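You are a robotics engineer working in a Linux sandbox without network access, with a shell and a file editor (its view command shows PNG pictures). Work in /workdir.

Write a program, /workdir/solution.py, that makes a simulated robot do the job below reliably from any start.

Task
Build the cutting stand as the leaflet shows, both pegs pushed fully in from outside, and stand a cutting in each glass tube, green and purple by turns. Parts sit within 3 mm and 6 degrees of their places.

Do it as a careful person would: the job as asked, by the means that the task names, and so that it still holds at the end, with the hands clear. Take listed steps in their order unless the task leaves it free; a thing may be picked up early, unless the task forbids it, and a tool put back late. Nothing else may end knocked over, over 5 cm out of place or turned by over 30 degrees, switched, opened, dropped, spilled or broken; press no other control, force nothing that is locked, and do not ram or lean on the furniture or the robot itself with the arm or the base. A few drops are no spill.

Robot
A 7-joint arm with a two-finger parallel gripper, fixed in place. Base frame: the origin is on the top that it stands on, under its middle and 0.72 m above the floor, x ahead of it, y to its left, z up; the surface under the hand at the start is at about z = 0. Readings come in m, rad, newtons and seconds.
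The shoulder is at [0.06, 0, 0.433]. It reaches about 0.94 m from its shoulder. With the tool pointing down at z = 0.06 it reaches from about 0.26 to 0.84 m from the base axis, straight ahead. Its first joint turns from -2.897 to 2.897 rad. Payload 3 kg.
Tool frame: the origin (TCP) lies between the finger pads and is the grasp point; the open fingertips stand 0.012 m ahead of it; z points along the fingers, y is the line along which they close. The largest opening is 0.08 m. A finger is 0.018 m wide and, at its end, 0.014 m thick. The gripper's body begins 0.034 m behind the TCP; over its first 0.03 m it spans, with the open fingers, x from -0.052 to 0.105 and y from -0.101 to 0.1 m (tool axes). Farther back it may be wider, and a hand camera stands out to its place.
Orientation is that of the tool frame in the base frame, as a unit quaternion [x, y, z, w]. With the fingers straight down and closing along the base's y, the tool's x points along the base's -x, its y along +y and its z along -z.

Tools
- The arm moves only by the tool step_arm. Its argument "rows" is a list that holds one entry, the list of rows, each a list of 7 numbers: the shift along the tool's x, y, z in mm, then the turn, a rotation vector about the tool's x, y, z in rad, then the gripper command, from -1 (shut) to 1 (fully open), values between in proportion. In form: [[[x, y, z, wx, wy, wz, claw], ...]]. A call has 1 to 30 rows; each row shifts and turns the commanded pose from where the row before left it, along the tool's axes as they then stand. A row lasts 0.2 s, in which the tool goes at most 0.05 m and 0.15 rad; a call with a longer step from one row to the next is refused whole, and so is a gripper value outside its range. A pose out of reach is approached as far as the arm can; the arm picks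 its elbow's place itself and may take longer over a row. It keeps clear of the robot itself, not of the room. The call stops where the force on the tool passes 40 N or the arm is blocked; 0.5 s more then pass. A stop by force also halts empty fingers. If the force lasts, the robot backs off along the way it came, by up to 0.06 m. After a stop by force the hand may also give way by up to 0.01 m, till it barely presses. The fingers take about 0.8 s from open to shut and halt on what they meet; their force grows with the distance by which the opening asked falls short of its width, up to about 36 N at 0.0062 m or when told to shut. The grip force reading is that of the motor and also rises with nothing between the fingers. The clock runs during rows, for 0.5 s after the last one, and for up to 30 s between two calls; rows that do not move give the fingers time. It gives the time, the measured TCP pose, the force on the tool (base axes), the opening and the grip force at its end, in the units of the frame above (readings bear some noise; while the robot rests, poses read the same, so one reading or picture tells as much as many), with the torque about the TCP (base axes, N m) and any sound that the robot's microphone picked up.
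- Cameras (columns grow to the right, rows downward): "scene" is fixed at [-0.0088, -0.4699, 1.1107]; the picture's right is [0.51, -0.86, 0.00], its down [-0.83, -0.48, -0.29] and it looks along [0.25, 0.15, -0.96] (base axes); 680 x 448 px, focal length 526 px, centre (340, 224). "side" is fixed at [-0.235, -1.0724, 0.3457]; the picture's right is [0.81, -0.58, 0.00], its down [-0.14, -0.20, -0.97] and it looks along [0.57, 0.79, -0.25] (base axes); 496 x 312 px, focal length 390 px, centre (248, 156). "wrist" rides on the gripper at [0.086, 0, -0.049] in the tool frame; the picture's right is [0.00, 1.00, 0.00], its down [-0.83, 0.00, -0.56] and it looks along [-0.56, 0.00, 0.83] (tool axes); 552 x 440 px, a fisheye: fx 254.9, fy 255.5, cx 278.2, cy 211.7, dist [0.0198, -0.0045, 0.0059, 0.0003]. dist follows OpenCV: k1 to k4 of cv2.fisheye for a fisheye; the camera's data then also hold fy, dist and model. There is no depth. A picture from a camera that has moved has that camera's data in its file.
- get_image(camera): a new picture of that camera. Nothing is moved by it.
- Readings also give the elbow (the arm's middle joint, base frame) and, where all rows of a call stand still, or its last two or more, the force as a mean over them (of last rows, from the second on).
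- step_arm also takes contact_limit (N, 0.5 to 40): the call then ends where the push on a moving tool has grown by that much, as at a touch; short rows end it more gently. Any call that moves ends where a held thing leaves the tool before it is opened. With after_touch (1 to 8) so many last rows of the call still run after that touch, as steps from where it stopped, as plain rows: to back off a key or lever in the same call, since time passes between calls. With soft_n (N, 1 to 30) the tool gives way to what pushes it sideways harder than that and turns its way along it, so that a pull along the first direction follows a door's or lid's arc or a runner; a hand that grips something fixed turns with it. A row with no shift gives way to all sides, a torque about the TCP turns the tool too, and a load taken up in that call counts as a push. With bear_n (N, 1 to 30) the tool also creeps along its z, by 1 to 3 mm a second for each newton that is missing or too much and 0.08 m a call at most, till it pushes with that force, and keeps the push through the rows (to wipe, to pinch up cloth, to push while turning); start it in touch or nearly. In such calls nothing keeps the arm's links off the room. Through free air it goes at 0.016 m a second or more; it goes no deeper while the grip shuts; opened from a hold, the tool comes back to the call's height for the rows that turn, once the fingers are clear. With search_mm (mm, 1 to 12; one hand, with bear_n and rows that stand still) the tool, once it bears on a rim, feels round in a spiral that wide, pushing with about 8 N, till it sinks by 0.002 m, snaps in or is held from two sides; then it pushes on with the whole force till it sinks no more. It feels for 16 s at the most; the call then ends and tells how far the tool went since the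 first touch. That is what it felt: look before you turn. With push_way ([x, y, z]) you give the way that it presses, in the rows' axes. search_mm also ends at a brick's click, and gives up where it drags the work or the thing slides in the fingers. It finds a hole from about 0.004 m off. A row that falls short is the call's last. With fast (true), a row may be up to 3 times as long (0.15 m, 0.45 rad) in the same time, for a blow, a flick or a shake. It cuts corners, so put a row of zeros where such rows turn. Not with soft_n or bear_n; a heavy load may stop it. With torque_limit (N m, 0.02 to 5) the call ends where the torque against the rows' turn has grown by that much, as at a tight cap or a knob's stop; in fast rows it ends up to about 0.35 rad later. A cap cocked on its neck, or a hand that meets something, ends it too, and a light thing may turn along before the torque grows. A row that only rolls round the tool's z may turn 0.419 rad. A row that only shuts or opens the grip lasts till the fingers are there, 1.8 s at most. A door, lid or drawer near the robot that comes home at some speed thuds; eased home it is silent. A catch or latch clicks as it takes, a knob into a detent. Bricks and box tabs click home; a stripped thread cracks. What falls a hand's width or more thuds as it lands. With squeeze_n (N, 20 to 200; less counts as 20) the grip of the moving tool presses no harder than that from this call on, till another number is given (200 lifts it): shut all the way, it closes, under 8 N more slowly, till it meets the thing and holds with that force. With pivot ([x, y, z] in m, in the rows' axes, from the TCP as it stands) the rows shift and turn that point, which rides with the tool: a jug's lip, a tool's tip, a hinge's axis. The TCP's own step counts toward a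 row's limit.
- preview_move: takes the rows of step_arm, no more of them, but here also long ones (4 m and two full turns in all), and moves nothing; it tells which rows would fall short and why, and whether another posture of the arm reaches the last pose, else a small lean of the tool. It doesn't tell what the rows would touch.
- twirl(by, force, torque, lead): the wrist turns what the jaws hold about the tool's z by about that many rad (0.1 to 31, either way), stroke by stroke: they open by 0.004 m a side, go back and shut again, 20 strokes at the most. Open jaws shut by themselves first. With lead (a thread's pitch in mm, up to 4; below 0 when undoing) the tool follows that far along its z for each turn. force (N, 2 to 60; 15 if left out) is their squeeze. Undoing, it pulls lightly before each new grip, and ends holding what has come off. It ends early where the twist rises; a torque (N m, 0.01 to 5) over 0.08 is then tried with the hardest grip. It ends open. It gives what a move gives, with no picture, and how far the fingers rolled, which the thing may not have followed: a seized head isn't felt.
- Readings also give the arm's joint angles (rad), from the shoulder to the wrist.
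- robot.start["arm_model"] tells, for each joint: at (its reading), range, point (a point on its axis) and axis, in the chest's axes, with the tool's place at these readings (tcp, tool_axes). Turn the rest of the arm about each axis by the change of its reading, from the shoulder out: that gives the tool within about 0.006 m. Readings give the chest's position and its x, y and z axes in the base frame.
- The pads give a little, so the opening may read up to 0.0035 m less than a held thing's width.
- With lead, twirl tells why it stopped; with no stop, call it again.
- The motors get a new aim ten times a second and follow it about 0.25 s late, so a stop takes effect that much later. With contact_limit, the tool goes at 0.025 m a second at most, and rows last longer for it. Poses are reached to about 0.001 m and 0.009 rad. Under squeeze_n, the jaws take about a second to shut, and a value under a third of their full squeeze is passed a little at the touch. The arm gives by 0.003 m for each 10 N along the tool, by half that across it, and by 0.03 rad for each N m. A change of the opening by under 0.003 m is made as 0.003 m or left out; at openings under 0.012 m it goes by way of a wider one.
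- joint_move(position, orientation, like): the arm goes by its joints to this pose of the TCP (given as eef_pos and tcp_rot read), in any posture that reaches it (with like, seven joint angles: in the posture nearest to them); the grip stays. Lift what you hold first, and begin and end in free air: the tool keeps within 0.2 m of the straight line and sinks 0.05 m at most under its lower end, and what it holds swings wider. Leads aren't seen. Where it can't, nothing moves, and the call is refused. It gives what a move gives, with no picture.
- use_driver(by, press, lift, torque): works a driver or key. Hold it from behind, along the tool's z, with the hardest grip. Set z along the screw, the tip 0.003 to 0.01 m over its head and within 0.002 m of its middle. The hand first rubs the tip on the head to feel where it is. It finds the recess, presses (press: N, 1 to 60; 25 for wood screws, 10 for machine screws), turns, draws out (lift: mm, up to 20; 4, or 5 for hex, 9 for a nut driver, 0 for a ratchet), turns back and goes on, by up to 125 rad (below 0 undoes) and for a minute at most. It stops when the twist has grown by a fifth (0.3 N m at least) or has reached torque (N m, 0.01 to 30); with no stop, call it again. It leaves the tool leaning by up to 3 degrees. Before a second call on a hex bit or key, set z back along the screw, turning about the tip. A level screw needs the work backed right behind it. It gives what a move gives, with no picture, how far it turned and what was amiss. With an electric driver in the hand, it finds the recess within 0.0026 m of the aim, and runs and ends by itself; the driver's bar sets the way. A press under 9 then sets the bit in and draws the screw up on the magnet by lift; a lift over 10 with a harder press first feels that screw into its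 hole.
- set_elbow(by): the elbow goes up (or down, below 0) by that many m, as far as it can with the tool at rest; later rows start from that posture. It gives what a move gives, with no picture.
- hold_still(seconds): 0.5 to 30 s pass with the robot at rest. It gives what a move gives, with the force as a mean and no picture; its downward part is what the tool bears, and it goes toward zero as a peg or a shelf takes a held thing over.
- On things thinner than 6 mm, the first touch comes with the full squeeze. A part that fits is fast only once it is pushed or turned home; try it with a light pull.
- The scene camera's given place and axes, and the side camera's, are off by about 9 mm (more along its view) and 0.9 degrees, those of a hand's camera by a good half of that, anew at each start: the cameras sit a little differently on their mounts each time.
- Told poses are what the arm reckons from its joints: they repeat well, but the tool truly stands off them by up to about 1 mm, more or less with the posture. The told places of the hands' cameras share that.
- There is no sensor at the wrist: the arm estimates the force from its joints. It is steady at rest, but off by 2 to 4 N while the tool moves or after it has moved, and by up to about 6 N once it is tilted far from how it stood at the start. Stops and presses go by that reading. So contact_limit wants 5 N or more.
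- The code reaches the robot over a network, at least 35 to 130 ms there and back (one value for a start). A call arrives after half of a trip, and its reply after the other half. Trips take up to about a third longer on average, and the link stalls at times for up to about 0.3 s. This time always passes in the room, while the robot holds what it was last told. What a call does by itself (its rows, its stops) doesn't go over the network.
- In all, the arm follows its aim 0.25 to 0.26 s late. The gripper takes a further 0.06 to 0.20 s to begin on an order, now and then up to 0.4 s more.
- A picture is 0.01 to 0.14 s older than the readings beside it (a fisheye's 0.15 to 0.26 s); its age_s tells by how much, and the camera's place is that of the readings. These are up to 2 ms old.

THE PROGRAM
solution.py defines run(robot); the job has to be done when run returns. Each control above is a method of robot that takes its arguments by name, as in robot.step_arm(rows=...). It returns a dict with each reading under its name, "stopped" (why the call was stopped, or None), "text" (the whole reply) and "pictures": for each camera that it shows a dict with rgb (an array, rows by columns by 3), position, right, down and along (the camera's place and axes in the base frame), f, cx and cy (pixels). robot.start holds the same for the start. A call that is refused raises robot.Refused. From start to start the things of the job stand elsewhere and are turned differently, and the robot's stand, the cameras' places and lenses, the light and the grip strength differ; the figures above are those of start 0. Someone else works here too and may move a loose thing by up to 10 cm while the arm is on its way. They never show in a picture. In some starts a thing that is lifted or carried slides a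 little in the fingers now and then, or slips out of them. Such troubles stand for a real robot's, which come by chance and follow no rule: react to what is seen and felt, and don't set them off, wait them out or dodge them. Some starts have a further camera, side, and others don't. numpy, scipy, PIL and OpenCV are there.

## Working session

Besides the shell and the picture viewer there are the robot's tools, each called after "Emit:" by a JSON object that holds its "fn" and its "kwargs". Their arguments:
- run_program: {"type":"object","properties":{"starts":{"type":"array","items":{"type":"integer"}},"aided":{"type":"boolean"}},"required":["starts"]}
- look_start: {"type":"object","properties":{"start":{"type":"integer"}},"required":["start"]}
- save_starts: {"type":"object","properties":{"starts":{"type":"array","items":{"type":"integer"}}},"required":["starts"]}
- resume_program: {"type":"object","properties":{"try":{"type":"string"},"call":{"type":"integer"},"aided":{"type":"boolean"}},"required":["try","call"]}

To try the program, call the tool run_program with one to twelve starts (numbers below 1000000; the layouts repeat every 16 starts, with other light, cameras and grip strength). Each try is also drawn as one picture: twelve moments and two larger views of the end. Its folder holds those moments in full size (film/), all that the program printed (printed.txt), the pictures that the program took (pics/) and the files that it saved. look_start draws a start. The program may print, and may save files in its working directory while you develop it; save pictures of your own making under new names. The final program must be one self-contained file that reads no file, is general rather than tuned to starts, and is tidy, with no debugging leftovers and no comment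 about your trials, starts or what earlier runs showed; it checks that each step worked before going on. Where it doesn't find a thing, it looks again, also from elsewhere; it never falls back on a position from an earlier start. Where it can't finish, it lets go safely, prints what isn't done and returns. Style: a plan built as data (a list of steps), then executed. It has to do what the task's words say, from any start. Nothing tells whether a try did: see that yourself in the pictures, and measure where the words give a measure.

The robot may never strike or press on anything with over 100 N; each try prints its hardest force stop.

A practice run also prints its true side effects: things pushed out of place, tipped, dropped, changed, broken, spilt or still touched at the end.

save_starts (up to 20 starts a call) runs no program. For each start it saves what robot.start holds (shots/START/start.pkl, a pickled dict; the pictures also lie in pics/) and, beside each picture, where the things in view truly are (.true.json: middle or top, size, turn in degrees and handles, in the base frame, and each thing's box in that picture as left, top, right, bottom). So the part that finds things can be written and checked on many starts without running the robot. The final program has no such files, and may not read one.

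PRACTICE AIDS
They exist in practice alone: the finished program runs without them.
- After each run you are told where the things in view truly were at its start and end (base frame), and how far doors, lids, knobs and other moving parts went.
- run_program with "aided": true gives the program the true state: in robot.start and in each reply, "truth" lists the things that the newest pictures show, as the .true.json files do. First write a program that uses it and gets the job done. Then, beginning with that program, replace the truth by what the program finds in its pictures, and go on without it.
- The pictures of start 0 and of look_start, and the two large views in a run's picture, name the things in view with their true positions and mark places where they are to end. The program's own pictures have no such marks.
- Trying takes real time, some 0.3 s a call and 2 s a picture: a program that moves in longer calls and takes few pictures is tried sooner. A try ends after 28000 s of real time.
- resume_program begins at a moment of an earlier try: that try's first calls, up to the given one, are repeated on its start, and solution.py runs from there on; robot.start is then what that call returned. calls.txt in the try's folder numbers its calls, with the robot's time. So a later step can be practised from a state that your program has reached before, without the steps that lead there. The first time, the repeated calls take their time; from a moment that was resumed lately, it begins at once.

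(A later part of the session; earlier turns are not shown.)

```bash
cd /workdir && cat src/20* src/25*
```

```text
# ---------------------------------------------------------------- pictures

CAMERA = pose([0.086, 0, -0.0489]) @ pose(turn=-34.22 * DEG * EY) @ pose(turn=90 * DEG * EZ)


class Mount:
    """How a camera truly sits, as against what is told of it."""

    def __init__(self):
        self.T = np.eye(4)


class View:
    """One picture, with its camera's pose and lens, and the pose and opening of the hand when it was taken."""

    def __init__(self, picture, mount, tool, opening):
        self.rgb = np.asarray(picture["rgb"])[..., :3].astype(np.float32)
        self.told = frame(picture["position"], picture["along"], np.asarray(picture["right"], float))
        self.mount, self.tool = mount, tool
        self.focal = np.array([picture["f"], picture.get("fy", picture["f"])], float)
        self.centre = np.array([picture["cx"], picture["cy"]], float)
        self.dist = picture["dist"] if picture.get("model") == "fisheye" else None
        self.size = np.array(self.rgb.shape[1::-1])
        on_hand = gap(self.told, tool @ CAMERA)[0] < 0.02
        self.hand = Body("hand", hand_shape(opening, camera=not on_hand))
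        if on_hand:
            self.tool = tool.copy()
            self.tool[:3, :3] = self.told[:3, :3] @ CAMERA[:3, :3].T
            self.told = self.tool @ CAMERA

    def imagined(self, tool):
        """The hand camera's view from another pose of the tool, without a picture."""
        view = copy.copy(self)
        view.tool, view.told = tool, tool @ CAMERA
        return view

    @property
    def T(self):
        return self.told @ self.mount.T

    @property
    def eye(self):
        return self.T[:3, 3]

    def _bend(self, angle):
        return np.polyval(list(self.dist[::-1]) + [1], np.minimum(angle, 1.3) ** 2)

    def project(self, points):
        T = self.T
        c = (points - T[:3, 3]) @ T[:3, :3]
        if self.dist is None:
            return self.centre + self.focal * c[..., :2] / np.maximum(c[..., 2:], 1e-6)
        off = np.maximum(np.hypot(c[..., :1], c[..., 1:2]), 1e-9)
        angle = np.arctan2(off, c[..., 2:])
        return self.centre + self.focal * c[..., :2] * (angle * self._bend(angle) / off)

    def rays(self, pixels):
        """Directions in the base frame."""
        p = (np.asarray(pixels, float) - self.centre) / self.focal
        if self.dist is None:
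            return unit(np.concatenate([p, np.ones_like(p[..., :1])], -1)) @ self.T[:3, :3].T
        off = np.maximum(np.linalg.norm(p, axis=-1, keepdims=True), 1e-9)
        angle = off
        for _ in range(6):
            angle = off / self._bend(angle)
        return np.concatenate([p * np.sin(angle) / off, np.cos(angle)], -1) @ self.T[:3, :3].T

    def on_level(self, pixels, height):
        rays = self.rays(pixels)
        return self.eye + rays * ((height - self.eye[2]) / np.minimum(rays[..., 2:], -1e-3))

    def inside(self, pixels, border=4):
        ok = ((pixels > border) & (pixels < self.size - 1 - border)).all(-1)
        if self.dist is not None:
            ok &= np.linalg.norm(pixels - self.centre, axis=-1) < self.size[0] / 2 - 6 - border
        return ok

    def shows(self, points, bodies):
        """Which points are in the picture and not behind the hand or one of these bodies."""
        seen = self.inside(self.project(points))
        for body in [self.hand] + [b for b in bodies if b.shape.opaque]:
            if seen.any():
                back = inv(body.at(self.tool))
                seen[seen] = ~body.shape.hides(carry(back, self.eye), carry(back, points[seen]))
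        return seen

    def edges(self, body, bodies):
        """The pieces of a body's edges that should show among these bodies, in the base frame."""
        T = body.at(self.tool)
        points, outward = body.shape.edges(carry(inv(T), self.eye))
        probes = carry(T, points[:, ::2] + 0.4 * MM * outward[:, None])
        points = carry(T, points)[self.shows(probes.reshape(-1, 3), bodies).reshape(-1, 3).all(1)]
        pixels = self.project(points[:, [0, -1]])
        return points[np.linalg.norm(pixels[:, 1] - pixels[:, 0], axis=-1) > 1.2]


def sample(image, pixels):
    flat = pixels.reshape(-1, 2).astype(np.float32)
    padded = np.resize(flat, (len(flat) // 1024 + 1, 1024, 2))
    values = cv2.remap(image, padded, None, cv2.INTER_LINEAR, borderMode=cv2.BORDER_REPLICATE)
    return values.reshape((-1,) + image.shape[2:])[:len(flat)].reshape(pixels.shape[:-1] + image.shape[2:])


def edge_map(rgb, blur):
    """Edges as doubled-angle vectors of a length up to one, whichever side is the brighter."""
    smooth = cv2.GaussianBlur(rgb, (0, 0), 0.7)
    gx, gy = (cv2.Sobel(smooth, cv2.CV_32F, dx, 1 - dx, scale=1 / 8) for dx in (1, 0))
    xx, yy, xy = (gx * gx).sum(-1), (gy * gy).sum(-1), (gx * gy).sum(-1)
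    faint = 1.5 + 0.035 * cv2.GaussianBlur(smooth.mean(-1), (0, 0), 3)
    power = np.maximum(xx + yy, 0.8 * cv2.dilate(xx + yy, np.ones((3, 3), np.uint8)))
    return cv2.GaussianBlur(np.dstack([xx - yy, 2 * xy]) / (power + faint ** 2)[..., None], (0, 0), blur)


def doubled(tangent):
    """The doubled-angle vector of the normal to this direction."""
    t = unit(tangent)
    return np.stack([t[..., 1] ** 2 - t[..., 0] ** 2, -2 * t[..., 0] * t[..., 1]], -1)


def thinned(items, most):
    return items[np.linspace(0, len(items) - 1, min(most, len(items))).astype(int)]


def sweep(body, changes, views, bodies):
    """How well a body and its riders match the edges in the views after each of these small changes of its pose."""
    total, count = np.zeros(len(changes)), 0
    for view in views:
        pieces = thinned(np.concatenate([view.edges(b, bodies) for b in bodies if body in b.chain()]), 120)
        if not len(pieces):
            continue
        ends, T = view.project(pieces[:, [0, -1]]), body.at(view.tool)
        moves = T @ changes @ inv(T)
        pixels = view.project(pieces[:, 2] @ moves[:, :3, :3].transpose(0, 2, 1) + moves[:, None, :3, 3])
        match = (sample(edge_map(view.rgb, 1.5), pixels) * doubled(ends[:, 1] - ends[:, 0])).sum(-1)
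        total += (match * view.inside(pixels)).sum(1)
        count += len(pieces)
    return total / max(count, 1)


def scan(members, rests, centre, reach, yaws, views, cell, count=4):
    """The likeliest poses of a group of bodies, the first of which carries the rest, anywhere near a centre.

    rests are the ways in which it may lie, each tried at these yaws and at every cell within reach.
    """
    root, kept = members[0], members[0].T
    middle = np.array([centre[0], centre[1], 0.0])
    size, pad = int(reach / cell), int(0.27 / cell) if len(members) > 1 else int(1.3 * root.shape.radius() / cell) + 2
    across = np.arange(-size - pad, size + pad + 1) * cell
    ground = middle + np.stack(np.broadcast_arrays(across[None, :], across[:, None], 0.0), -1)

    @functools.lru_cache(None)
    def field(view, level):
        pixels = view.project(ground + level * 2 * cell * EZ)
        return cv2.split(edge_map(sample(view.rgb, pixels), 0.7) * view.inside(pixels, 6)[..., None])

    @functools.lru_cache(None)
    def outline(view, rest, sector):
        root.put(pose(middle, sector * 30 * DEG * EZ) @ rests[rest])
        pieces = np.concatenate([view.edges(member, members) for member in members])
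        return carry(inv(root.at()), thinned(pieces, 130)[:, ::2])

    found = []
    for rest, yaw in itertools.product(range(len(rests)), yaws):
        T, total, used = pose(middle, yaw * EZ) @ rests[rest], np.zeros((2 * size + 1,) * 2, np.float32), 0
        for view in views:
            pieces = carry(T, outline(view, rest, round(yaw / (30 * DEG))))
            levels = np.round(pieces[:, 1, 2] / (2 * cell))
            sight = pieces - view.eye
            flat = view.eye + sight * ((levels[:, None] * 2 * cell - view.eye[2]) / sight[..., 2])[..., None]
            corners = np.round((flat[:, 1, :2] - middle[:2]) / cell).astype(int).clip(-pad, pad) + pad
            for level, (x, y), normal in zip(levels, corners, doubled(flat[:, 2, :2] - flat[:, 0, :2])):
                for plane, share in zip(field(view, int(level)), normal):
                    cv2.scaleAdd(plane[y:y + 2 * size + 1, x:x + 2 * size + 1], share, total, total)
            used += len(pieces)
        for _ in range(count):
            _, best, _, (x, y) = cv2.minMaxLoc(total)
            found.append((best / (used + 10), moved(T, [(x - size) * cell, (y - size) * cell, 0])))
            cv2.circle(total, (x, y), int(0.015 / cell), -1.0, -1)
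    root.T, best = kept, []
    for score, T in sorted(found, key=lambda entry: -entry[0]):
        if len(best) < count and all(gap(T, other)[0] > 0.012 or gap(T, other)[1] > 0.5 for _, other in best):
            best.append((score, T))
    return best


def find_edges(view, points, reach):
    """Looks across each piece of edge; gives its normal, and the offsets and strengths of the best steps."""
    pixels = view.project(points)
    normal = unit(np.gradient(pixels, axis=1))[..., ::-1] * [-1, 1]
    offsets = np.arange(-reach - 1.5, reach + 1.6, 0.5)
    profile = sample(view.rgb, pixels[:, :, None] + offsets[:, None] * normal[:, :, None]).mean(1)
    profile = (profile[:, :-2] + 2 * profile[:, 1:-1] + profile[:, 2:]) / 4
    slope = np.linalg.norm(profile[:, 2:] - profile[:, :-2], axis=-1)
    slope /= 1.5 + 0.035 * profile.mean((1, 2))[:, None]
    left, middle, right = slope[:, :-2], slope[:, 1:-1], slope[:, 2:]
    peak = np.where((middle > left) & (middle >= right), middle, 0)
    where = offsets[3:-3] + 0.25 * (left - right) / np.minimum(left - 2 * middle + right, -1e-6)
    best = np.argsort(-peak, 1)[:, :3]
    peak, where = np.take_along_axis(peak, best, 1), np.take_along_axis(where, best, 1)
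    strength = peak ** 2 / (1 + peak ** 2) * np.sqrt(peak / np.maximum(peak[:, :1], 1e-6))
    return normal[:, 2], np.where(peak > 0, where, 0), strength


def crowded(view, points):
    """Pieces that lie so close beside another that the two blur into one."""
    pixels = view.project(points[:, ::2])
    along, length = unit(pixels[:, 2] - pixels[:, 0]), np.linalg.norm(pixels[:, 2] - pixels[:, 0], axis=-1)
    apart = pixels[None, :, 1] - pixels[:, None, 1]
    across = np.abs(apart[..., 0] * along[:, None, 1] - apart[..., 1] * along[:, None, 0])
    beside = np.abs((apart * along[:, None]).sum(-1)) < 0.7 * length[:, None]
    return (beside & (np.abs(along @ along.T) > 0.9) & (across > 0.6) & (across < 2.8)).any(1)


def spread(shift, turn):
    """Six numbers from shifts in mm and turns in degrees, each one number or three."""
    return np.concatenate([np.broadcast_to(shift, 3) * MM, np.broadcast_to(turn, 3) * DEG])


Match = collections.namedtuple("Match", "share count")


def fit(views, free, bodies, reach=(6, 3, 2)):
    """Moves bodies, with those that ride on them, till their edges lie on the edges in the views.

    free lists (body or mount, expected T, spread), the spread as six numbers in its own axes. Gives for each body
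    that was moved the share of its pieces of edge that were found, and how many of them should show.
    """
    things = [thing for thing, _, _ in free]
    shown = [body for body in bodies if any(link in things for link in body.chain())]
    stiffness = np.concatenate([wide ** -2.0 for _, _, wide in free])
    found = {body: Match(0.0, 0) for body in shown}
    for width in reach:
        rows = []
        for view, (owner, body) in itertools.product(views, enumerate(shown)):
            points = view.edges(body, bodies)
            if not len(points):
                continue
            normal, where, strength = find_edges(view, points, width)
            middle = points[:, 2]
            pull = ((view.project(middle[:, None] + 1e-5 * np.eye(3)) - view.project(middle)[:, None])
                    * normal[:, None]).sum(-1) / 1e-5
            J = np.zeros((len(points), len(things), 6))
            for index, thing in enumerate(things):
                if thing is view.mount or thing in body.chain():
                    T, sign = (view.T, -1) if thing is view.mount else (thing.at(view.tool), 1)
                    own = sign * pull @ T[:3, :3]
                    J[:, index] = np.hstack([own, np.cross(carry(inv(T), middle), own)])
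            trust = np.where(crowded(view, points), 0.15, 1.0)
            rows.append((J.reshape(len(points), -1), where, strength, trust, np.full(len(points), owner)))
        if not rows:
            break
        J, offsets, strengths, trust, owners = (np.concatenate(column) for column in zip(*rows))
        astray = np.concatenate([twist(inv(expected) @ thing.T) for thing, expected, _ in free])
        change = np.zeros(len(stiffness))
        for scale in np.geomspace(max(width / 2, 0.6), max(width / 6, 0.5), 6):
            vote = strengths / (1 + ((offsets - (J @ change)[:, None]) / scale) ** 2) ** 2
            weight = trust * vote.max(1) / max(scale, 0.7) ** 2
            aim = np.take_along_axis(offsets, vote.argmax(1)[:, None], 1)[:, 0]
            change = np.linalg.solve((J.T * weight) @ J + np.diag(stiffness), J.T @ (weight * aim) - stiffness * astray)
        for thing, (shift, turn) in zip(things, change.reshape(-1, 2, 3)):
            thing.T = thing.T @ pose(shift, turn)
        hit = (strengths * (np.abs(offsets - (J @ change)[:, None]) < 1.0)).max(1)
        for owner, body in enumerate(shown):
            mine = trust * (owners == owner)
            found[body] = Match(float(mine @ hit / max(mine.sum(), 1)), int(mine.sum()))
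    return found


def pooled(found):
    count = sum(match.count for match in found.values())
    return Match(sum(match.share * match.count for match in found.values()) / max(count, 1), count)


def mixes(shifts, turns):
    """Every mix of shifts (mm) along the three axes and turns (degrees) about them, the small ones first."""
    x = np.array(list(itertools.product(*map(np.atleast_1d, shifts + turns))), float)
    x = x[np.argsort(((x / np.maximum(np.abs(x).max(0), 1e-9)) ** 2).sum(1), kind="stable")]
    return pose(x[:, :3] * MM, x[:, 3:] * DEG)


def track(body, expected, wide, jumps, views, bodies, riders=()):
    """Measures a body that is either near its expected pose or has made one of these jumps from there.

    riders are further entries for fit. Gives the match, and whether it has jumped.
    """
    things = [body] + [thing for thing, _, _ in riders]
    before = [thing.T for thing in things]
    jump = jumps[np.argmax(sweep(body, jumps, views, bodies) * np.linspace(1, 0.85, len(jumps)))]
    trials = []
    for change, least, handicap in ((np.eye(4), 0, 0), (jump, spread(1, 0.6), 0.1)):
        for thing, T in zip(things, [before[0] @ change] + before[1:]):
            thing.T = T
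        match = pooled(fit(views, [(body, expected @ change, np.maximum(wide, least)), *riders], bodies, (4, 3, 2, 2)))
        trials.append((match.share * match.count / (match.count + 3) - handicap, match, [thing.T for thing in things]))
    jumped = trials[1][0] > trials[0][0]
    _, match, poses = trials[int(jumped)]
    for thing, T in zip(things, poses):
        thing.T = T
    return match, jumped


# ---------------------------------------------------------------- cuttings in pictures

LEAVES = np.array([(0, 8, 134), (0, 14, 137), (0, 20, 139), (0, 26, 139), (0, 30, 139), (5, 14, 137), (-5, 14, 137),
                   (3, 22, 139), (-3, 22, 139), (6, -2, 146), (11, -3.5, 149), (0, 6, 153), (0, 0, 142), (0, 0, 150)]) * MM
LEAVES = np.concatenate([LEAVES, LEAVES * [-1, -1, 1]])
SPINE = np.outer(np.arange(1.5, 128, 4), EZ) * MM
BARE = np.array([(0, 0, -7), (0, 0, -4), (0, 0, -1.5), (0, 0, 166)]) * MM     # just past its two ends
HALO = Shape().solid([-6, -6, -4], [6, 6, 130]).solid([-15, -37, 125], [15, 37, 147]).solid([-19, -16, 140], [19, 16, 163])
PRINTED_PLANTS = Shape().solid([25, -1, 22], [178, 1, 70])
MIDDLE = pose(STEM_LENGTH / 2 * MM * EZ)
OTHER = {"green": "purple", "purple": "green"}


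def broad(image, size):
    """The image without its bright features narrower than this."""
    return cv2.morphologyEx(image, cv2.MORPH_OPEN, cv2.getStructuringElement(cv2.MORPH_ELLIPSE, (size | 1, size | 1)))


@functools.lru_cache(32)
def tint(view, colour):
    """How green or how purple each pixel is, from 0 to 1."""
    red, green, blue = cv2.split(cv2.GaussianBlur(view.rgb, (0, 0), 0.6) + 8)
    sign, most = (1, 0.12) if colour == "green" else (-1, 0.05)
    lead = sign * (3 * green - 1.5 * (red + blue)) / (red + green + blue)
    return np.clip((lead - broad(cv2.medianBlur(lead, 5), 15).clip(-0.06, most) - 0.07) / 0.2, 0, 1)


def tinted(view, colour, points, bodies):
    """Which points show in this colour, and which show at all: plants of the other colour hide them too."""
    pixels = view.project(points)
    hit = sample(cv2.dilate(tint(view, colour), np.ones((3, 3), np.uint8)), pixels) > 0.4
    shown = view.shows(points, bodies) & (hit | (sample(tint(view, OTHER[colour]), pixels) < 0.3))
    return hit & shown, shown


def likeness(cutting, changes, views):
    """How much the views show of a cutting after each of these changes of its pose, summed over its points."""
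    total = np.zeros(len(changes))
    for view in views:
        poses, image = cutting.at(view.tool) @ changes, tint(view, cutting.colour)
        spine, leaves, bare = (points @ poses[:, :3, :3].transpose(0, 2, 1) + poses[:, None, :3, 3]
                               for points in (SPINE, LEAVES, BARE))
        side = STEM_RADIUS * MM * unit(np.cross(poses[:, None, :3, 2], spine - view.eye))
        marks = [(leaves, 0.8), (bare, -0.7)] + [(spine + k * side, weight) for k, weight in
                                                 ((-2.1, -0.25), (-0.45, 0.5), (0.45, 0.5), (2.1, -0.25))]
        for points, weight in marks:
            pixels = view.project(points)
            total += weight * (sample(image, pixels) * view.inside(pixels, 0)).sum(1)
    return total


def fit_cutting(cutting, views, bodies, wide, about=MIDDLE):
    """Moves a cutting to where the views show it; wide tells how far off it may be, in the axes of about."""
    draw = np.random.default_rng(0)
    mean, scatter = np.zeros(6), np.diag(wide)
    for _ in range(14):
        tries = mean + draw.normal(size=(140, 6)) @ scatter.T
        changes = about @ pose(tries[:, :3], tries[:, 3:]) @ inv(about)
        best = tries[np.argsort(0.15 * ((tries / wide) ** 2).sum(1) - likeness(cutting, changes, views))[:20]]
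        scatter = np.linalg.cholesky(0.7 * (best - mean).T @ (best - mean) / len(best) + 0.3 * scatter @ scatter.T)
        mean = best.mean(0)
    cutting.T = cutting.T @ about @ pose(mean[:3], mean[3:]) @ inv(about)
    points = np.concatenate([SPINE, LEAVES[::2]])
    hits, shown = np.sum([tinted(v, cutting.colour, carry(cutting.at(v.tool), points), bodies) for v in views], (0, 2))
    return Match(hits / max(shown, 1), int(shown))


def stem_points(colour, views, bodies, centre, reach):
    """Points within reach of a centre where the views agree on a thin thing of this colour, and which views do."""
    points, stems = [], []
    page = inv(next(body for body in bodies if body.name == "leaflet").T)
    for view in views:
        distance, image = np.linalg.norm(centre - view.eye), tint(view, colour)
        thin = image - broad(image, int(3 + 3 * STEM_RADIUS * MM * view.focal[0] / max(distance - 0.08, 0.06)))
        pixels = np.argwhere(thin > 0.2)[:, ::-1]
        printed = PRINTED_PLANTS.hides(carry(page, view.eye), carry(page, view.eye + 2 * view.rays(pixels)))
        thin[tuple(pixels[printed].T[::-1])] = 0
        stems.append(cv2.dilate(thin, np.ones((2, 2), np.uint8)))
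        pixels = np.argwhere(thin > 0.45)[:, ::-1]
        pixels = thinned(pixels[view.inside(pixels)], 2500)
        along = np.arange(max(distance - reach, 0.05), distance + reach, 0.003)
        cloud = (view.eye + view.rays(pixels)[:, None] * along[:, None]).reshape(-1, 3)
        points.append(cloud[(np.abs(cloud[:, 2] - 0.09) < 0.092) & (np.linalg.norm(cloud - centre, axis=1) < reach)])
    points = np.unique(np.round(np.concatenate(points) / 0.002), axis=0) * 0.002
    hits = np.array([sample(thin, view.project(points)) > 0.35 for view, thin in zip(views, stems)])
    points, hits = points[hits.sum(0) >= 2], hits[:, hits.sum(0) >= 2]
    coloured, shown = np.stack([tinted(view, colour, points, bodies) for view in views], 1)
    likely = ((hits & shown).sum(0) >= 2) & (coloured.sum(0) >= 0.74 * shown.sum(0))
    return points[likely], (hits & shown)[:, likely].T


def stem_through(points, votes):
    """A pose whose z axis runs along the best straight row among the points, with its origin in the row's middle."""
    a, b = points[np.random.default_rng(len(points)).choice(len(points), (2, 6000), p=votes ** 3 / sum(votes ** 3))]
    apart = np.abs(np.linalg.norm(b - a, axis=1) - 0.085) < 0.055
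    points, votes = thinned(points, 3000), thinned(votes, 3000)
    most, best = 24, None
    for start, end in zip(a[apart][:700], b[apart]):
        offsets = points - (start + end) / 2
        along = offsets @ unit(end - start)
        near = ((offsets ** 2).sum(1) - along ** 2 < 0.0025 ** 2) & (np.abs(along) < 0.1)
        filled = np.zeros(41)
        np.maximum.at(filled, np.round(along[near] / 0.005).astype(int) + 20, votes[near])
        if filled.sum() > most:
            most, best = filled.sum(), points[near]
    if best is None:
        return None
    axes = np.linalg.svd(best - best.mean(0), full_matrices=False)[2]
    return frame(best.mean(0) + axes[0] * np.percentile((best - best.mean(0)) @ axes[0], [0, 100]).mean(), axes[0], axes[1])


def find_cuttings(colour, views, bodies, centre, reach, likely=()):
    """The cuttings of a colour that the views show near a centre; likely are poses to try first."""
    (points, hits), found, likely = stem_points(colour, views, bodies, centre, reach), [], list(likely)
    rolls = pose(turn=np.outer(np.arange(0, 180, 20) * DEG, EZ))
    slides = np.concatenate([pose(turn=flip * np.pi * EX) @ pose(shift * MM * EZ) @ inv(MIDDLE) @ rolls
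                             for flip in (0, 1) for shift in range(-52, 53, 4)])
    for _ in range(len(likely) + 8):
        if likely:
            line, ways = likely.pop(0), [rolls]
        else:
            line = stem_through(points, hits.sum(1)) if len(points) > 10 else None
            ways = [slides, np.concatenate([pose(shift * MM * EZ) @ rolls for shift in range(-16, 17, 2)])]
            if line is None:
                break
        cutting = Body(f"{colour} cutting", cutting_shape(), line, kind="cutting", colour=colour)
        for changes in ways:
            cutting.T = cutting.T @ changes[likeness(cutting, changes, views).argmax()]
            match = fit_cutting(cutting, views, bodies, spread([1.2, 1.2, 2], [1.5, 1.5, 10]))
        own = np.linalg.norm(carry(inv(cutting.T), points)[:, :2], axis=1) < 0.003
        if match.share > 0.78 and match.count > 20 * len(views) and own.sum() > 20:
            found.append(cutting)
            back = inv(cutting.T)
            for index, view in enumerate(views):
                hits[:, index] &= ~HALO.hides(carry(back, view.eye), carry(back, 3 * points - 2 * view.eye))
        left = (hits.sum(1) >= 2) & (np.linalg.norm(carry(inv(line), points)[:, :2], axis=1) > 0.004)
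        points, hits = points[left], hits[left]
    return found
```

```bash
cd /workdir && cat src/30* src/40*
```

```text
# ---------------------------------------------------------------- the arm's geometry

SHOULDER = np.array([0.06, 0.0, 0.433])
UPPER_ARM, FOREARM = np.array([0.0825, 0, 0.316]), np.array([-0.0825, 0, 0.384])
WRIST_OFFSET, HAND_LENGTH = 0.088, 0.207
Q_LOW = np.array([-2.862, -1.727, -2.862, 0.105, -2.862, -0.575, -3.647])
Q_HIGH = np.array([2.862, 1.727, 2.862, 3.036, 2.862, 3.124, 2.076])
# Balls that cover the links: link, place in its axes, radius (mm).
BALLS = np.array([
    [0, 0, 0, -170, 62], [0, 0, -25, -100, 66], [0, 0, -62, -30, 66], [0, 0, -66, 0, 64],
    [1, 0, 66, 0, 64], [1, 0, 62, 30, 66], [1, 0, 25, 100, 66], [1, 0, 0, 160, 62],
    [2, -82, 0, -100, 62], [2, -50, 25, -55, 64], [2, 0, 56, 0, 58],
    [3, 0, -56, 0, 58], [3, -50, -25, 55, 64], [3, -82, 0, 100, 62],
    [4, 0, 0, -235, 60], [4, 0, 42, -185, 54], [4, 0, 76, -135, 40], [4, 0, 84, -85, 40], [4, 0, 76, -40, 46],
    [4, 0, 70, 0, 54],
    [5, 0, 5, 0, 56], [5, -44, 0, -5, 58], [5, -88, 0, -10, 54], [5, -88, 0, 40, 50]])
BALL_LINK, BALL_AT, BALL_RADIUS = BALLS[:, 0], BALLS[:, 1:4] * MM, BALLS[:, 4] * MM


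def about(axis, angle):
    """Rotation matrices about one of the three axes."""
    R = np.zeros(np.shape(angle) + (3, 3))
    i, j = (axis + 1) % 3, (axis + 2) % 3
    R[..., axis, axis] = 1
    R[..., i, i] = R[..., j, j] = np.cos(angle)
    R[..., j, i], R[..., i, j] = np.sin(angle), -np.sin(angle)
    return R


def wrap(angle, middle=0.0):
    return (angle - middle + np.pi) % (2 * np.pi) - np.pi + middle


def forward(q):
    """The tool's pose and the middles of the balls, for a stack of postures."""
    turns = [about(2, q[..., 0])]
    for joint in range(1, 7):
        turns.append(turns[-1] @ about(1 if joint % 2 else 2, q[..., joint]))
    elbow = SHOULDER + turns[2] @ UPPER_ARM
    wrist = elbow + turns[3] @ FOREARM
    tool = pose(wrist - WRIST_OFFSET * turns[5][..., 0] + HAND_LENGTH * turns[6][..., 2])
    tool[..., :3, :3] = turns[6]
    origins = [SHOULDER, SHOULDER, elbow, elbow, wrist, wrist]
    return tool, np.stack([origins[link] + turns[link] @ at for link, at in zip(BALL_LINK, BALL_AT)], -2)


def postures(T, last=np.linspace(Q_LOW[6] + 0.02, Q_HIGH[6] - 0.02, 100)):
    """The postures that reach a pose of the tool, at these angles of the last joint."""
    R6 = T[:3, :3] @ about(2, -last)
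    span = T[:3, 3] - HAND_LENGTH * T[:3, 2] + WRIST_OFFSET * R6[..., 0] - SHOULDER
    a, b = np.linalg.norm(UPPER_ARM), np.linalg.norm(FOREARM)
    straight = np.arctan2(UPPER_ARM[0], UPPER_ARM[2]) - np.arctan2(FOREARM[0], FOREARM[2])
    found = []
    with np.errstate(invalid="ignore"):
        q4 = straight + np.arccos(((span ** 2).sum(-1) - a * a - b * b) / (2 * a * b))
        span4 = UPPER_ARM @ about(1, q4) + FOREARM
        span6 = np.einsum("nji,nj->ni", R6, span)
        swing = np.arccos(span4[:, 2] / np.hypot(span6[:, 0], span6[:, 2]))
        for side in (1, -1):
            q6 = wrap(np.arctan2(-span6[:, 0], span6[:, 2]) + side * swing, 1.27)
            span5 = np.einsum("nij,nj->ni", about(1, q6), span6)
            q5 = wrap(np.arctan2(span4[:, 1], span4[:, 0]) - np.arctan2(span5[:, 1], span5[:, 0]))
            R3 = R6 @ about(1, -q6) @ about(2, -q5) @ about(1, -q4)
            for lean in (1, -1):
                q1 = np.arctan2(lean * R3[:, 1, 2], lean * R3[:, 0, 2])
                q3 = np.arctan2(lean * R3[:, 2, 1], -lean * R3[:, 2, 0])
                found.append(np.stack([q1, lean * np.arccos(R3[:, 2, 2].clip(-1, 1)), q3, q4, q5, q6, last], -1))
        q = np.concatenate(found)
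        return q[((q > Q_LOW) & (q < Q_HIGH)).all(-1)]


def strain(q):
    """How awkward postures are: near a joint's limit, stretched out, or twisted away from elbow-up."""
    spare = np.minimum(q - Q_LOW, Q_HIGH - q)
    spare[..., 3] = np.minimum(3 * (Q_HIGH[3] - q[..., 3]), q[..., 3] - 0.6)
    return (8 * (np.maximum(0.4 - spare, 0) ** 2).sum(-1) + 0.25 * q[..., 2] ** 2 + 0.12 * q[..., 4] ** 2
            + 0.4 * np.maximum(np.abs(q[..., 0]) - 2.0, 0))


def follow(q, poses):
    """The posture q and those that follow it along these poses; None where the arm can't go on smoothly."""
    path = [q]
    for T in poses:
        options = postures(T, q[6] + np.linspace(-0.5, 0.5, 41))
        jump = np.linalg.norm(options - q, axis=-1)
        if not len(options) or jump.min() > 0.9:
            return None
        q = options[np.argmin(jump + 0.3 * strain(options))]
        path.append(q)


def spare_reach(poses):
    """By how much poses are within reach, by a quick test that passes all that the arm can reach, and some more."""
    span = poses[..., :3, 3] - HAND_LENGTH * poses[..., :3, 2] - SHOULDER
    along = (span * poses[..., :3, 2]).sum(-1)
    across = np.sqrt(np.maximum((span ** 2).sum(-1) - along ** 2, 0))
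    return np.minimum(0.718 - np.hypot(along, across - WRIST_OFFSET), np.hypot(along, across + WRIST_OFFSET) - 0.22)


def line_up(corners, shift=0.012, turn=0.1):
    """Poses close together along the straight ways from each of these poses to the next."""
    poses = [corners[0][None]]
    for A, B in zip(corners, corners[1:]):
        distance, angle = gap(A, B)
        count = int(np.ceil(max(distance / shift, angle / turn, 1e-6)))
        poses.append(blend(A, B, np.arange(1, count + 1) / count))
    return np.concatenate(poses)


# ---------------------------------------------------------------- free room

FAR = 0.03      # gaps are measured up to this
ARM_MARGIN, SWING_MARGIN = 0.012, 0.025
LEAST_GAP = {"mounting": 3.0, "leaflet": 4.0, "counter": 8.0, "cutting": -9.0}     # mm; leaves may be brushed


def placed(poses, shape):
    """Middles, axes and half sizes of a shape's blocks at each of these poses."""
    blocks = np.array(shape.blocks)
    middle = np.einsum("kij,mj->kmi", poses[:, :3, :3], blocks[:, :3]) + poses[:, None, :3, 3]
    return (middle.reshape(-1, 3), np.repeat(poses[:, :3, :3], len(blocks), 0), np.tile(blocks[:, 3:], (len(poses), 1)))


def block_gaps(a, b):
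    """At least how far blocks are apart, pair by pair, by their separating axes."""
    (middle_a, axes_a, half_a), (middle_b, axes_b, half_b) = a, b
    R = axes_a.transpose(0, 2, 1) @ axes_b
    t = np.einsum("nki,nk->ni", axes_a, middle_b - middle_a)
    size, i, j = np.abs(R), [1, 2, 0], [2, 0, 1]
    faces_a = np.abs(t) - half_a - np.einsum("nij,nj->ni", size, half_b)
    faces_b = np.abs(np.einsum("nij,ni->nj", R, t)) - half_b - np.einsum("nij,ni->nj", size, half_a)
    crossed = (np.abs(t[:, j, None] * R[:, i] - t[:, i, None] * R[:, j])
               - half_a[:, i, None] * size[:, j] - half_a[:, j, None] * size[:, i]
               - half_b[:, None, i] * size[:, :, j] - half_b[:, None, j] * size[:, :, i])
    sine = np.sqrt(np.maximum(1 - R ** 2, 1e-9))
    crossed = np.where(sine > 0.05, crossed / sine, -1).reshape(-1, 9)
    return np.hstack([faces_a, faces_b, crossed]).max(1)


def ball_gaps(middles, radii, blocks):
    """Gaps between balls (..., balls, 3) and blocks, as (..., balls, blocks)."""
    centre, axes, half = blocks
    off = np.abs(np.einsum("...nk,nki->...ni", middles[..., None, :] - centre, axes)) - half
    return np.linalg.norm(np.maximum(off, 0), axis=-1) - radii[:, None]


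class Room:
    """The blocks of these bodies, to be kept clear of."""

    def __init__(self, bodies):
        parts = [placed(body.at()[None], body.shape) for body in bodies]
        self.blocks = tuple(np.concatenate(column) for column in zip(*parts))
        self.extent = np.einsum("nij,nj->ni", np.abs(self.blocks[1]), self.blocks[2])
        self.least = np.array([LEAST_GAP.get(body.kind, 0.7) * MM for body in bodies for _ in body.shape.blocks])

    def gaps(self, poses, shape, far=FAR):
        """For a shape at each of these poses, the gap to each block of the room, up to far."""
        middle, axes, half = placed(poses, shape)
        extent = np.einsum("nij,nj->ni", np.abs(axes), half) + far
        near = np.ones((len(middle), len(self.extent)), bool)
        for axis in range(3):
            near &= np.abs(middle[:, axis, None] - self.blocks[0][:, axis]) < extent[:, axis, None] + self.extent[:, axis]
        mine, theirs = np.nonzero(near)
        gaps = np.full(near.shape, far)
        gaps[mine, theirs] = block_gaps((middle[mine], axes[mine], half[mine]), [c[theirs] for c in self.blocks])
        return gaps.reshape(len(poses), -1, len(self.extent)).min(1).clip(None, far)

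    def tightness(self, poses, shape, exempt=None):
        """A cost for each pose that grows as the shape comes near to blocks, and is infinite where it's too near.

        exempt gives for each block a gap that is accepted as it is.
        """
        chunks = np.array_split(poses, len(poses) // 800 + 1)
        gaps = np.concatenate([self.gaps(chunk, shape, 0.016) for chunk in chunks if len(chunk)] or [self.least[None][:0]])
        if exempt is not None:
            gaps[gaps >= exempt] = FAR
        cost = np.where(self.least < 0, 0.25 * (1 - gaps / 0.004).clip(0) ** 2, (1 - (gaps - self.least) / 0.007).clip(0) ** 2)
        return np.where((gaps < self.least).any(1), np.inf, cost.sum(1))

    def gap(self, poses, shape):
        return self.gaps(poses, shape).min(1)

    def arm_gap(self, q, loads):
        """For a stack of postures, the least gap round the arm's links: to the room, to each other and to the loads.

        loads lists the shapes that go with the tool, each with its pose in the tool's axes.
        """
        tool, balls = forward(q)
        column, inner, outer, wrist = BALL_LINK <= 1, BALL_LINK <= 2, BALL_LINK >= 2, BALL_LINK >= 4
        apart = np.linalg.norm(balls[:, column, None] - balls[:, None, wrist], axis=-1)
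        least = (apart - BALL_RADIUS[column, None] - BALL_RADIUS[wrist]).min((1, 2)) + 0.01
        tall = self.blocks[0][:, 2] + self.extent[:, 2] > balls[:, outer, 2].min() - BALL_RADIUS.max() - FAR
        gaps = ball_gaps(balls[:, outer], BALL_RADIUS[outer], [c[tall] for c in self.blocks])
        least = np.minimum(least, gaps.min((1, 2), initial=FAR))
        for shape, T in loads:
            back = inv(tool @ T)
            local = np.einsum("kij,knj->kni", back[:, :3, :3], balls[:, inner]) + back[:, None, :3, 3]
            least = np.minimum(least, ball_gaps(local, BALL_RADIUS[inner], placed(np.eye(4)[None], shape)).min((1, 2)))
        return least

    def load_gap(self, tools, loads):
        return np.min([self.gap(tools @ T, shape) for shape, T in loads], 0)

    def posture_path(self, corners, loads, near=None):
        """The easiest postures along these poses of the tool that keep clear, with their cost; or (inf, None)."""
        options = postures(corners[0])
        cost = strain(options) + (0 if near is None else 0.12 * np.abs(options - near).sum(-1))
        options, cost = options[np.argsort(cost)], np.sort(cost)
        poses = line_up(corners, 0.05, 0.3)[1:]
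        for _ in range(6):
            if not len(options):
                break
            if self.arm_gap(options[:1], loads)[0] > ARM_MARGIN:
                path = follow(options[0], poses)
                if path is not None and self.arm_gap(path, loads).min() > ARM_MARGIN:
                    return cost[0] - strain(path[0]) + strain(path).max(), path
            other = np.abs(options - options[0]).max(-1) > 0.5
            options, cost = options[other], cost[other]
        return np.inf, None

    def swing_clear(self, a, b, loads):
        """Whether the arm can go straight by its joints from one posture to another."""
        q = np.linspace(a, b, int(np.abs(b - a).max() / 0.035) + 3)
        tools = forward(q)[0]
        places = tools[:, :3, 3]
        share = np.clip((places - places[0]) @ unit(places[-1] - places[0]), 0, np.linalg.norm(places[-1] - places[0]))
        stray = np.linalg.norm(places - places[0] - share[:, None] * unit(places[-1] - places[0]), axis=-1)
        if stray.max() > 0.17 or places[:, 2].min() < places[[0, -1], 2].min() - 0.035:
            return False
        gaps = np.minimum(self.load_gap(tools, loads), self.arm_gap(q, loads))
        gone = np.abs(q - a).max(-1)
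        leeway = np.minimum(gaps[0] + 0.05 * gone, gaps[-1] + 0.05 * gone[::-1]) - 0.002
        return bool((gaps >= np.minimum(SWING_MARGIN, leeway)).all())

    def routes(self, start, goal, loads):
        """Lists of postures by which the arm can get from one posture to another, the shortest first."""
        stops = []
        for q in (start, goal):
            tool = forward(q)[0]
            for height, most in ((0.06, 0), (0.15, 0.08), (0.26, 0.16)):
                outward = unit((tool[:3, 3] - SHOULDER) * [1, 1, 0])
                spread_out = np.clip(0.45 - outward @ (tool[:3, 3] - SHOULDER), -most, most)
                path = follow(q, line_up([tool, moved(tool, height * EZ + spread_out * outward)], 0.05)[1:])
                stops += [] if path is None else [path[-1]]
            toward = np.arctan2(*(tool[:3, 3] - SHOULDER)[1::-1]).clip(-2.6, 2.6)
            stops.append(np.array([toward, -0.2, 0, 2.15, 0, 1.19, q[6]]))
        stops += [(a + b) / 2 for a, b in ((stops[0], stops[-2]), (stops[len(stops) // 2 - 1], stops[-1]))]
        nodes = [start, goal] + stops
        length = np.abs(np.array(nodes)[:, None] - nodes).max(-1) + 0.5
        orders = [(0,) + via + (1,) for count in range(5) for via in itertools.permutations(range(2, len(nodes)), count)]
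        clear = functools.lru_cache(None)(lambda i, j: self.swing_clear(nodes[i], nodes[j], loads))
        for order in sorted(orders, key=lambda o: sum(length[i, j] for i, j in zip(o, o[1:]))):
            if all(clear(i, j) for i, j in zip(order, order[1:])):
                yield [nodes[i] for i in order[1:]]


# ---------------------------------------------------------------- driving the arm

WIDEST = 0.08
ROW_TIME = 0.2


class Arm:
    """The robot's controls, in terms of poses in the base frame."""

    def __init__(self, robot):
        self.robot = robot
        self.mishaps = (Trouble, robot.Refused, ValueError, LookupError)       # what may end a step early
        self.hand = Body("hand", None)
        self.mounts = collections.defaultdict(Mount)
        self._note(robot.start)
        self.aim = self.T       # the commanded pose, from which the next rows go on
        self.opening = min(self.width, WIDEST)
        self.first = {name: self._view(name, picture) for name, picture in robot.start["pictures"].items()}
        self.at_rest = True

    @property
    def T(self):
        return self.hand.T

    def _note(self, reply):
        self.hand.T = pose(reply["eef_pos"])
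        self.hand.T[:3, :3] = Rotation.from_quat(reply["tcp_rot"]).as_matrix()
        self.q, self.stopped = np.array(reply["joint angles"], float), reply.get("stopped")
        self.width, self.squeeze = reply["width"], reply["grasp_force"]
        self.force = np.array(reply["force"], float)  # dev
        self.hand.shape = hand_shape(round(self.width, 3))
        self.at_rest = False

    def _view(self, camera, picture):
        return View(picture, self.mounts[camera], self.T, round(self.width, 3))

    def _send(self, moves, **options):
        claw = float(np.clip(2 * self.opening / WIDEST - 1, -1, 1))
        rows = [[float(v) for v in move * [1e3, 1e3, 1e3, 1, 1, 1]] + [claw] for move in moves]
        self._note(self.robot.step_arm(rows=[rows], **options))

    def _arrived(self, aim):
        """Notes the commanded pose, unless the tool has stayed far from it."""
        distance, angle = gap(self.T, aim)
        near = distance < 0.005 and angle < 0.04
        self.aim = aim if near else self.T
        return near

    def glide(self, corners, speed=0.06, touch=None, rest=False, **options):
        """Goes straight from pose to pose; touch (N) ends it at a contact. Tells whether it got there."""
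        way = [self.aim] + list(corners)
        poses = line_up(way, speed * ROW_TIME, 0.06)
        moves = [twist(move) for move in inv(poses[:-1]) @ poses[1:]] + [np.zeros(6)] * (2 if rest else 0)
        if touch:
            options["contact_limit"] = touch
        for some in np.array_split(np.array(moves), -(-len(moves) // 30)):
            self._send(some, **options)
            if self.stopped:
                poses = line_up(way, 0.0003, 0.003)
                self._arrived(poses[np.argmin(((poses - self.T)[:, :3] ** 2 @ [0.01, 0.01, 0.01, 1]).sum(1))])
                return False
        self.at_rest = rest
        return self._arrived(way[-1])

    def land(self, T, tip, axis, tolerances):
        """Goes to T, and comes at it anew along an axis till a tip is as near to its place as the tolerances ask.

        tip is in the tool's axes; each tolerance is a direction, divided by the miss that is allowed along it.
        """
        way = [T]
        for _ in range(8):
            self.aim = blend(self.aim, self.T, 0.4)
            if not self.glide(way, touch=10, rest=True):
                return False
            note("      land", (carry(self.T, tip) - carry(T, tip)) @ tolerances.T)  # dev
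            if np.linalg.norm(tolerances @ (carry(self.T, tip) - carry(T, tip))) < 1:
                break
            way = [moved(T, 0.002 * axis), T]
        return True

    def jaws(self, opening, squeeze=None):
        self.opening = min(opening, WIDEST)
        self._send(np.zeros((3, 6)), **({"squeeze_n": squeeze} if squeeze else {}))
        self.at_rest = True

    def swing(self, q):
        """Goes by its joints to this posture. Tells whether the robot took the order."""
        T = forward(q)[0]
        try:
            self._note(self.robot.joint_move(position=T[:3, 3].tolist(), like=q.tolist(),
                                             orientation=Rotation.from_matrix(T[:3, :3]).as_quat().tolist()))
        except self.robot.Refused:
            return False
        self._arrived(T)
        return True

    def look(self, camera="wrist"):
        if not self.at_rest:
            self._send(np.zeros((1, 6)))
            self.at_rest = True
        view = self._view(camera, self.robot.get_image(camera=camera)["pictures"][camera])
        self.hand.T = view.tool
        return view
```

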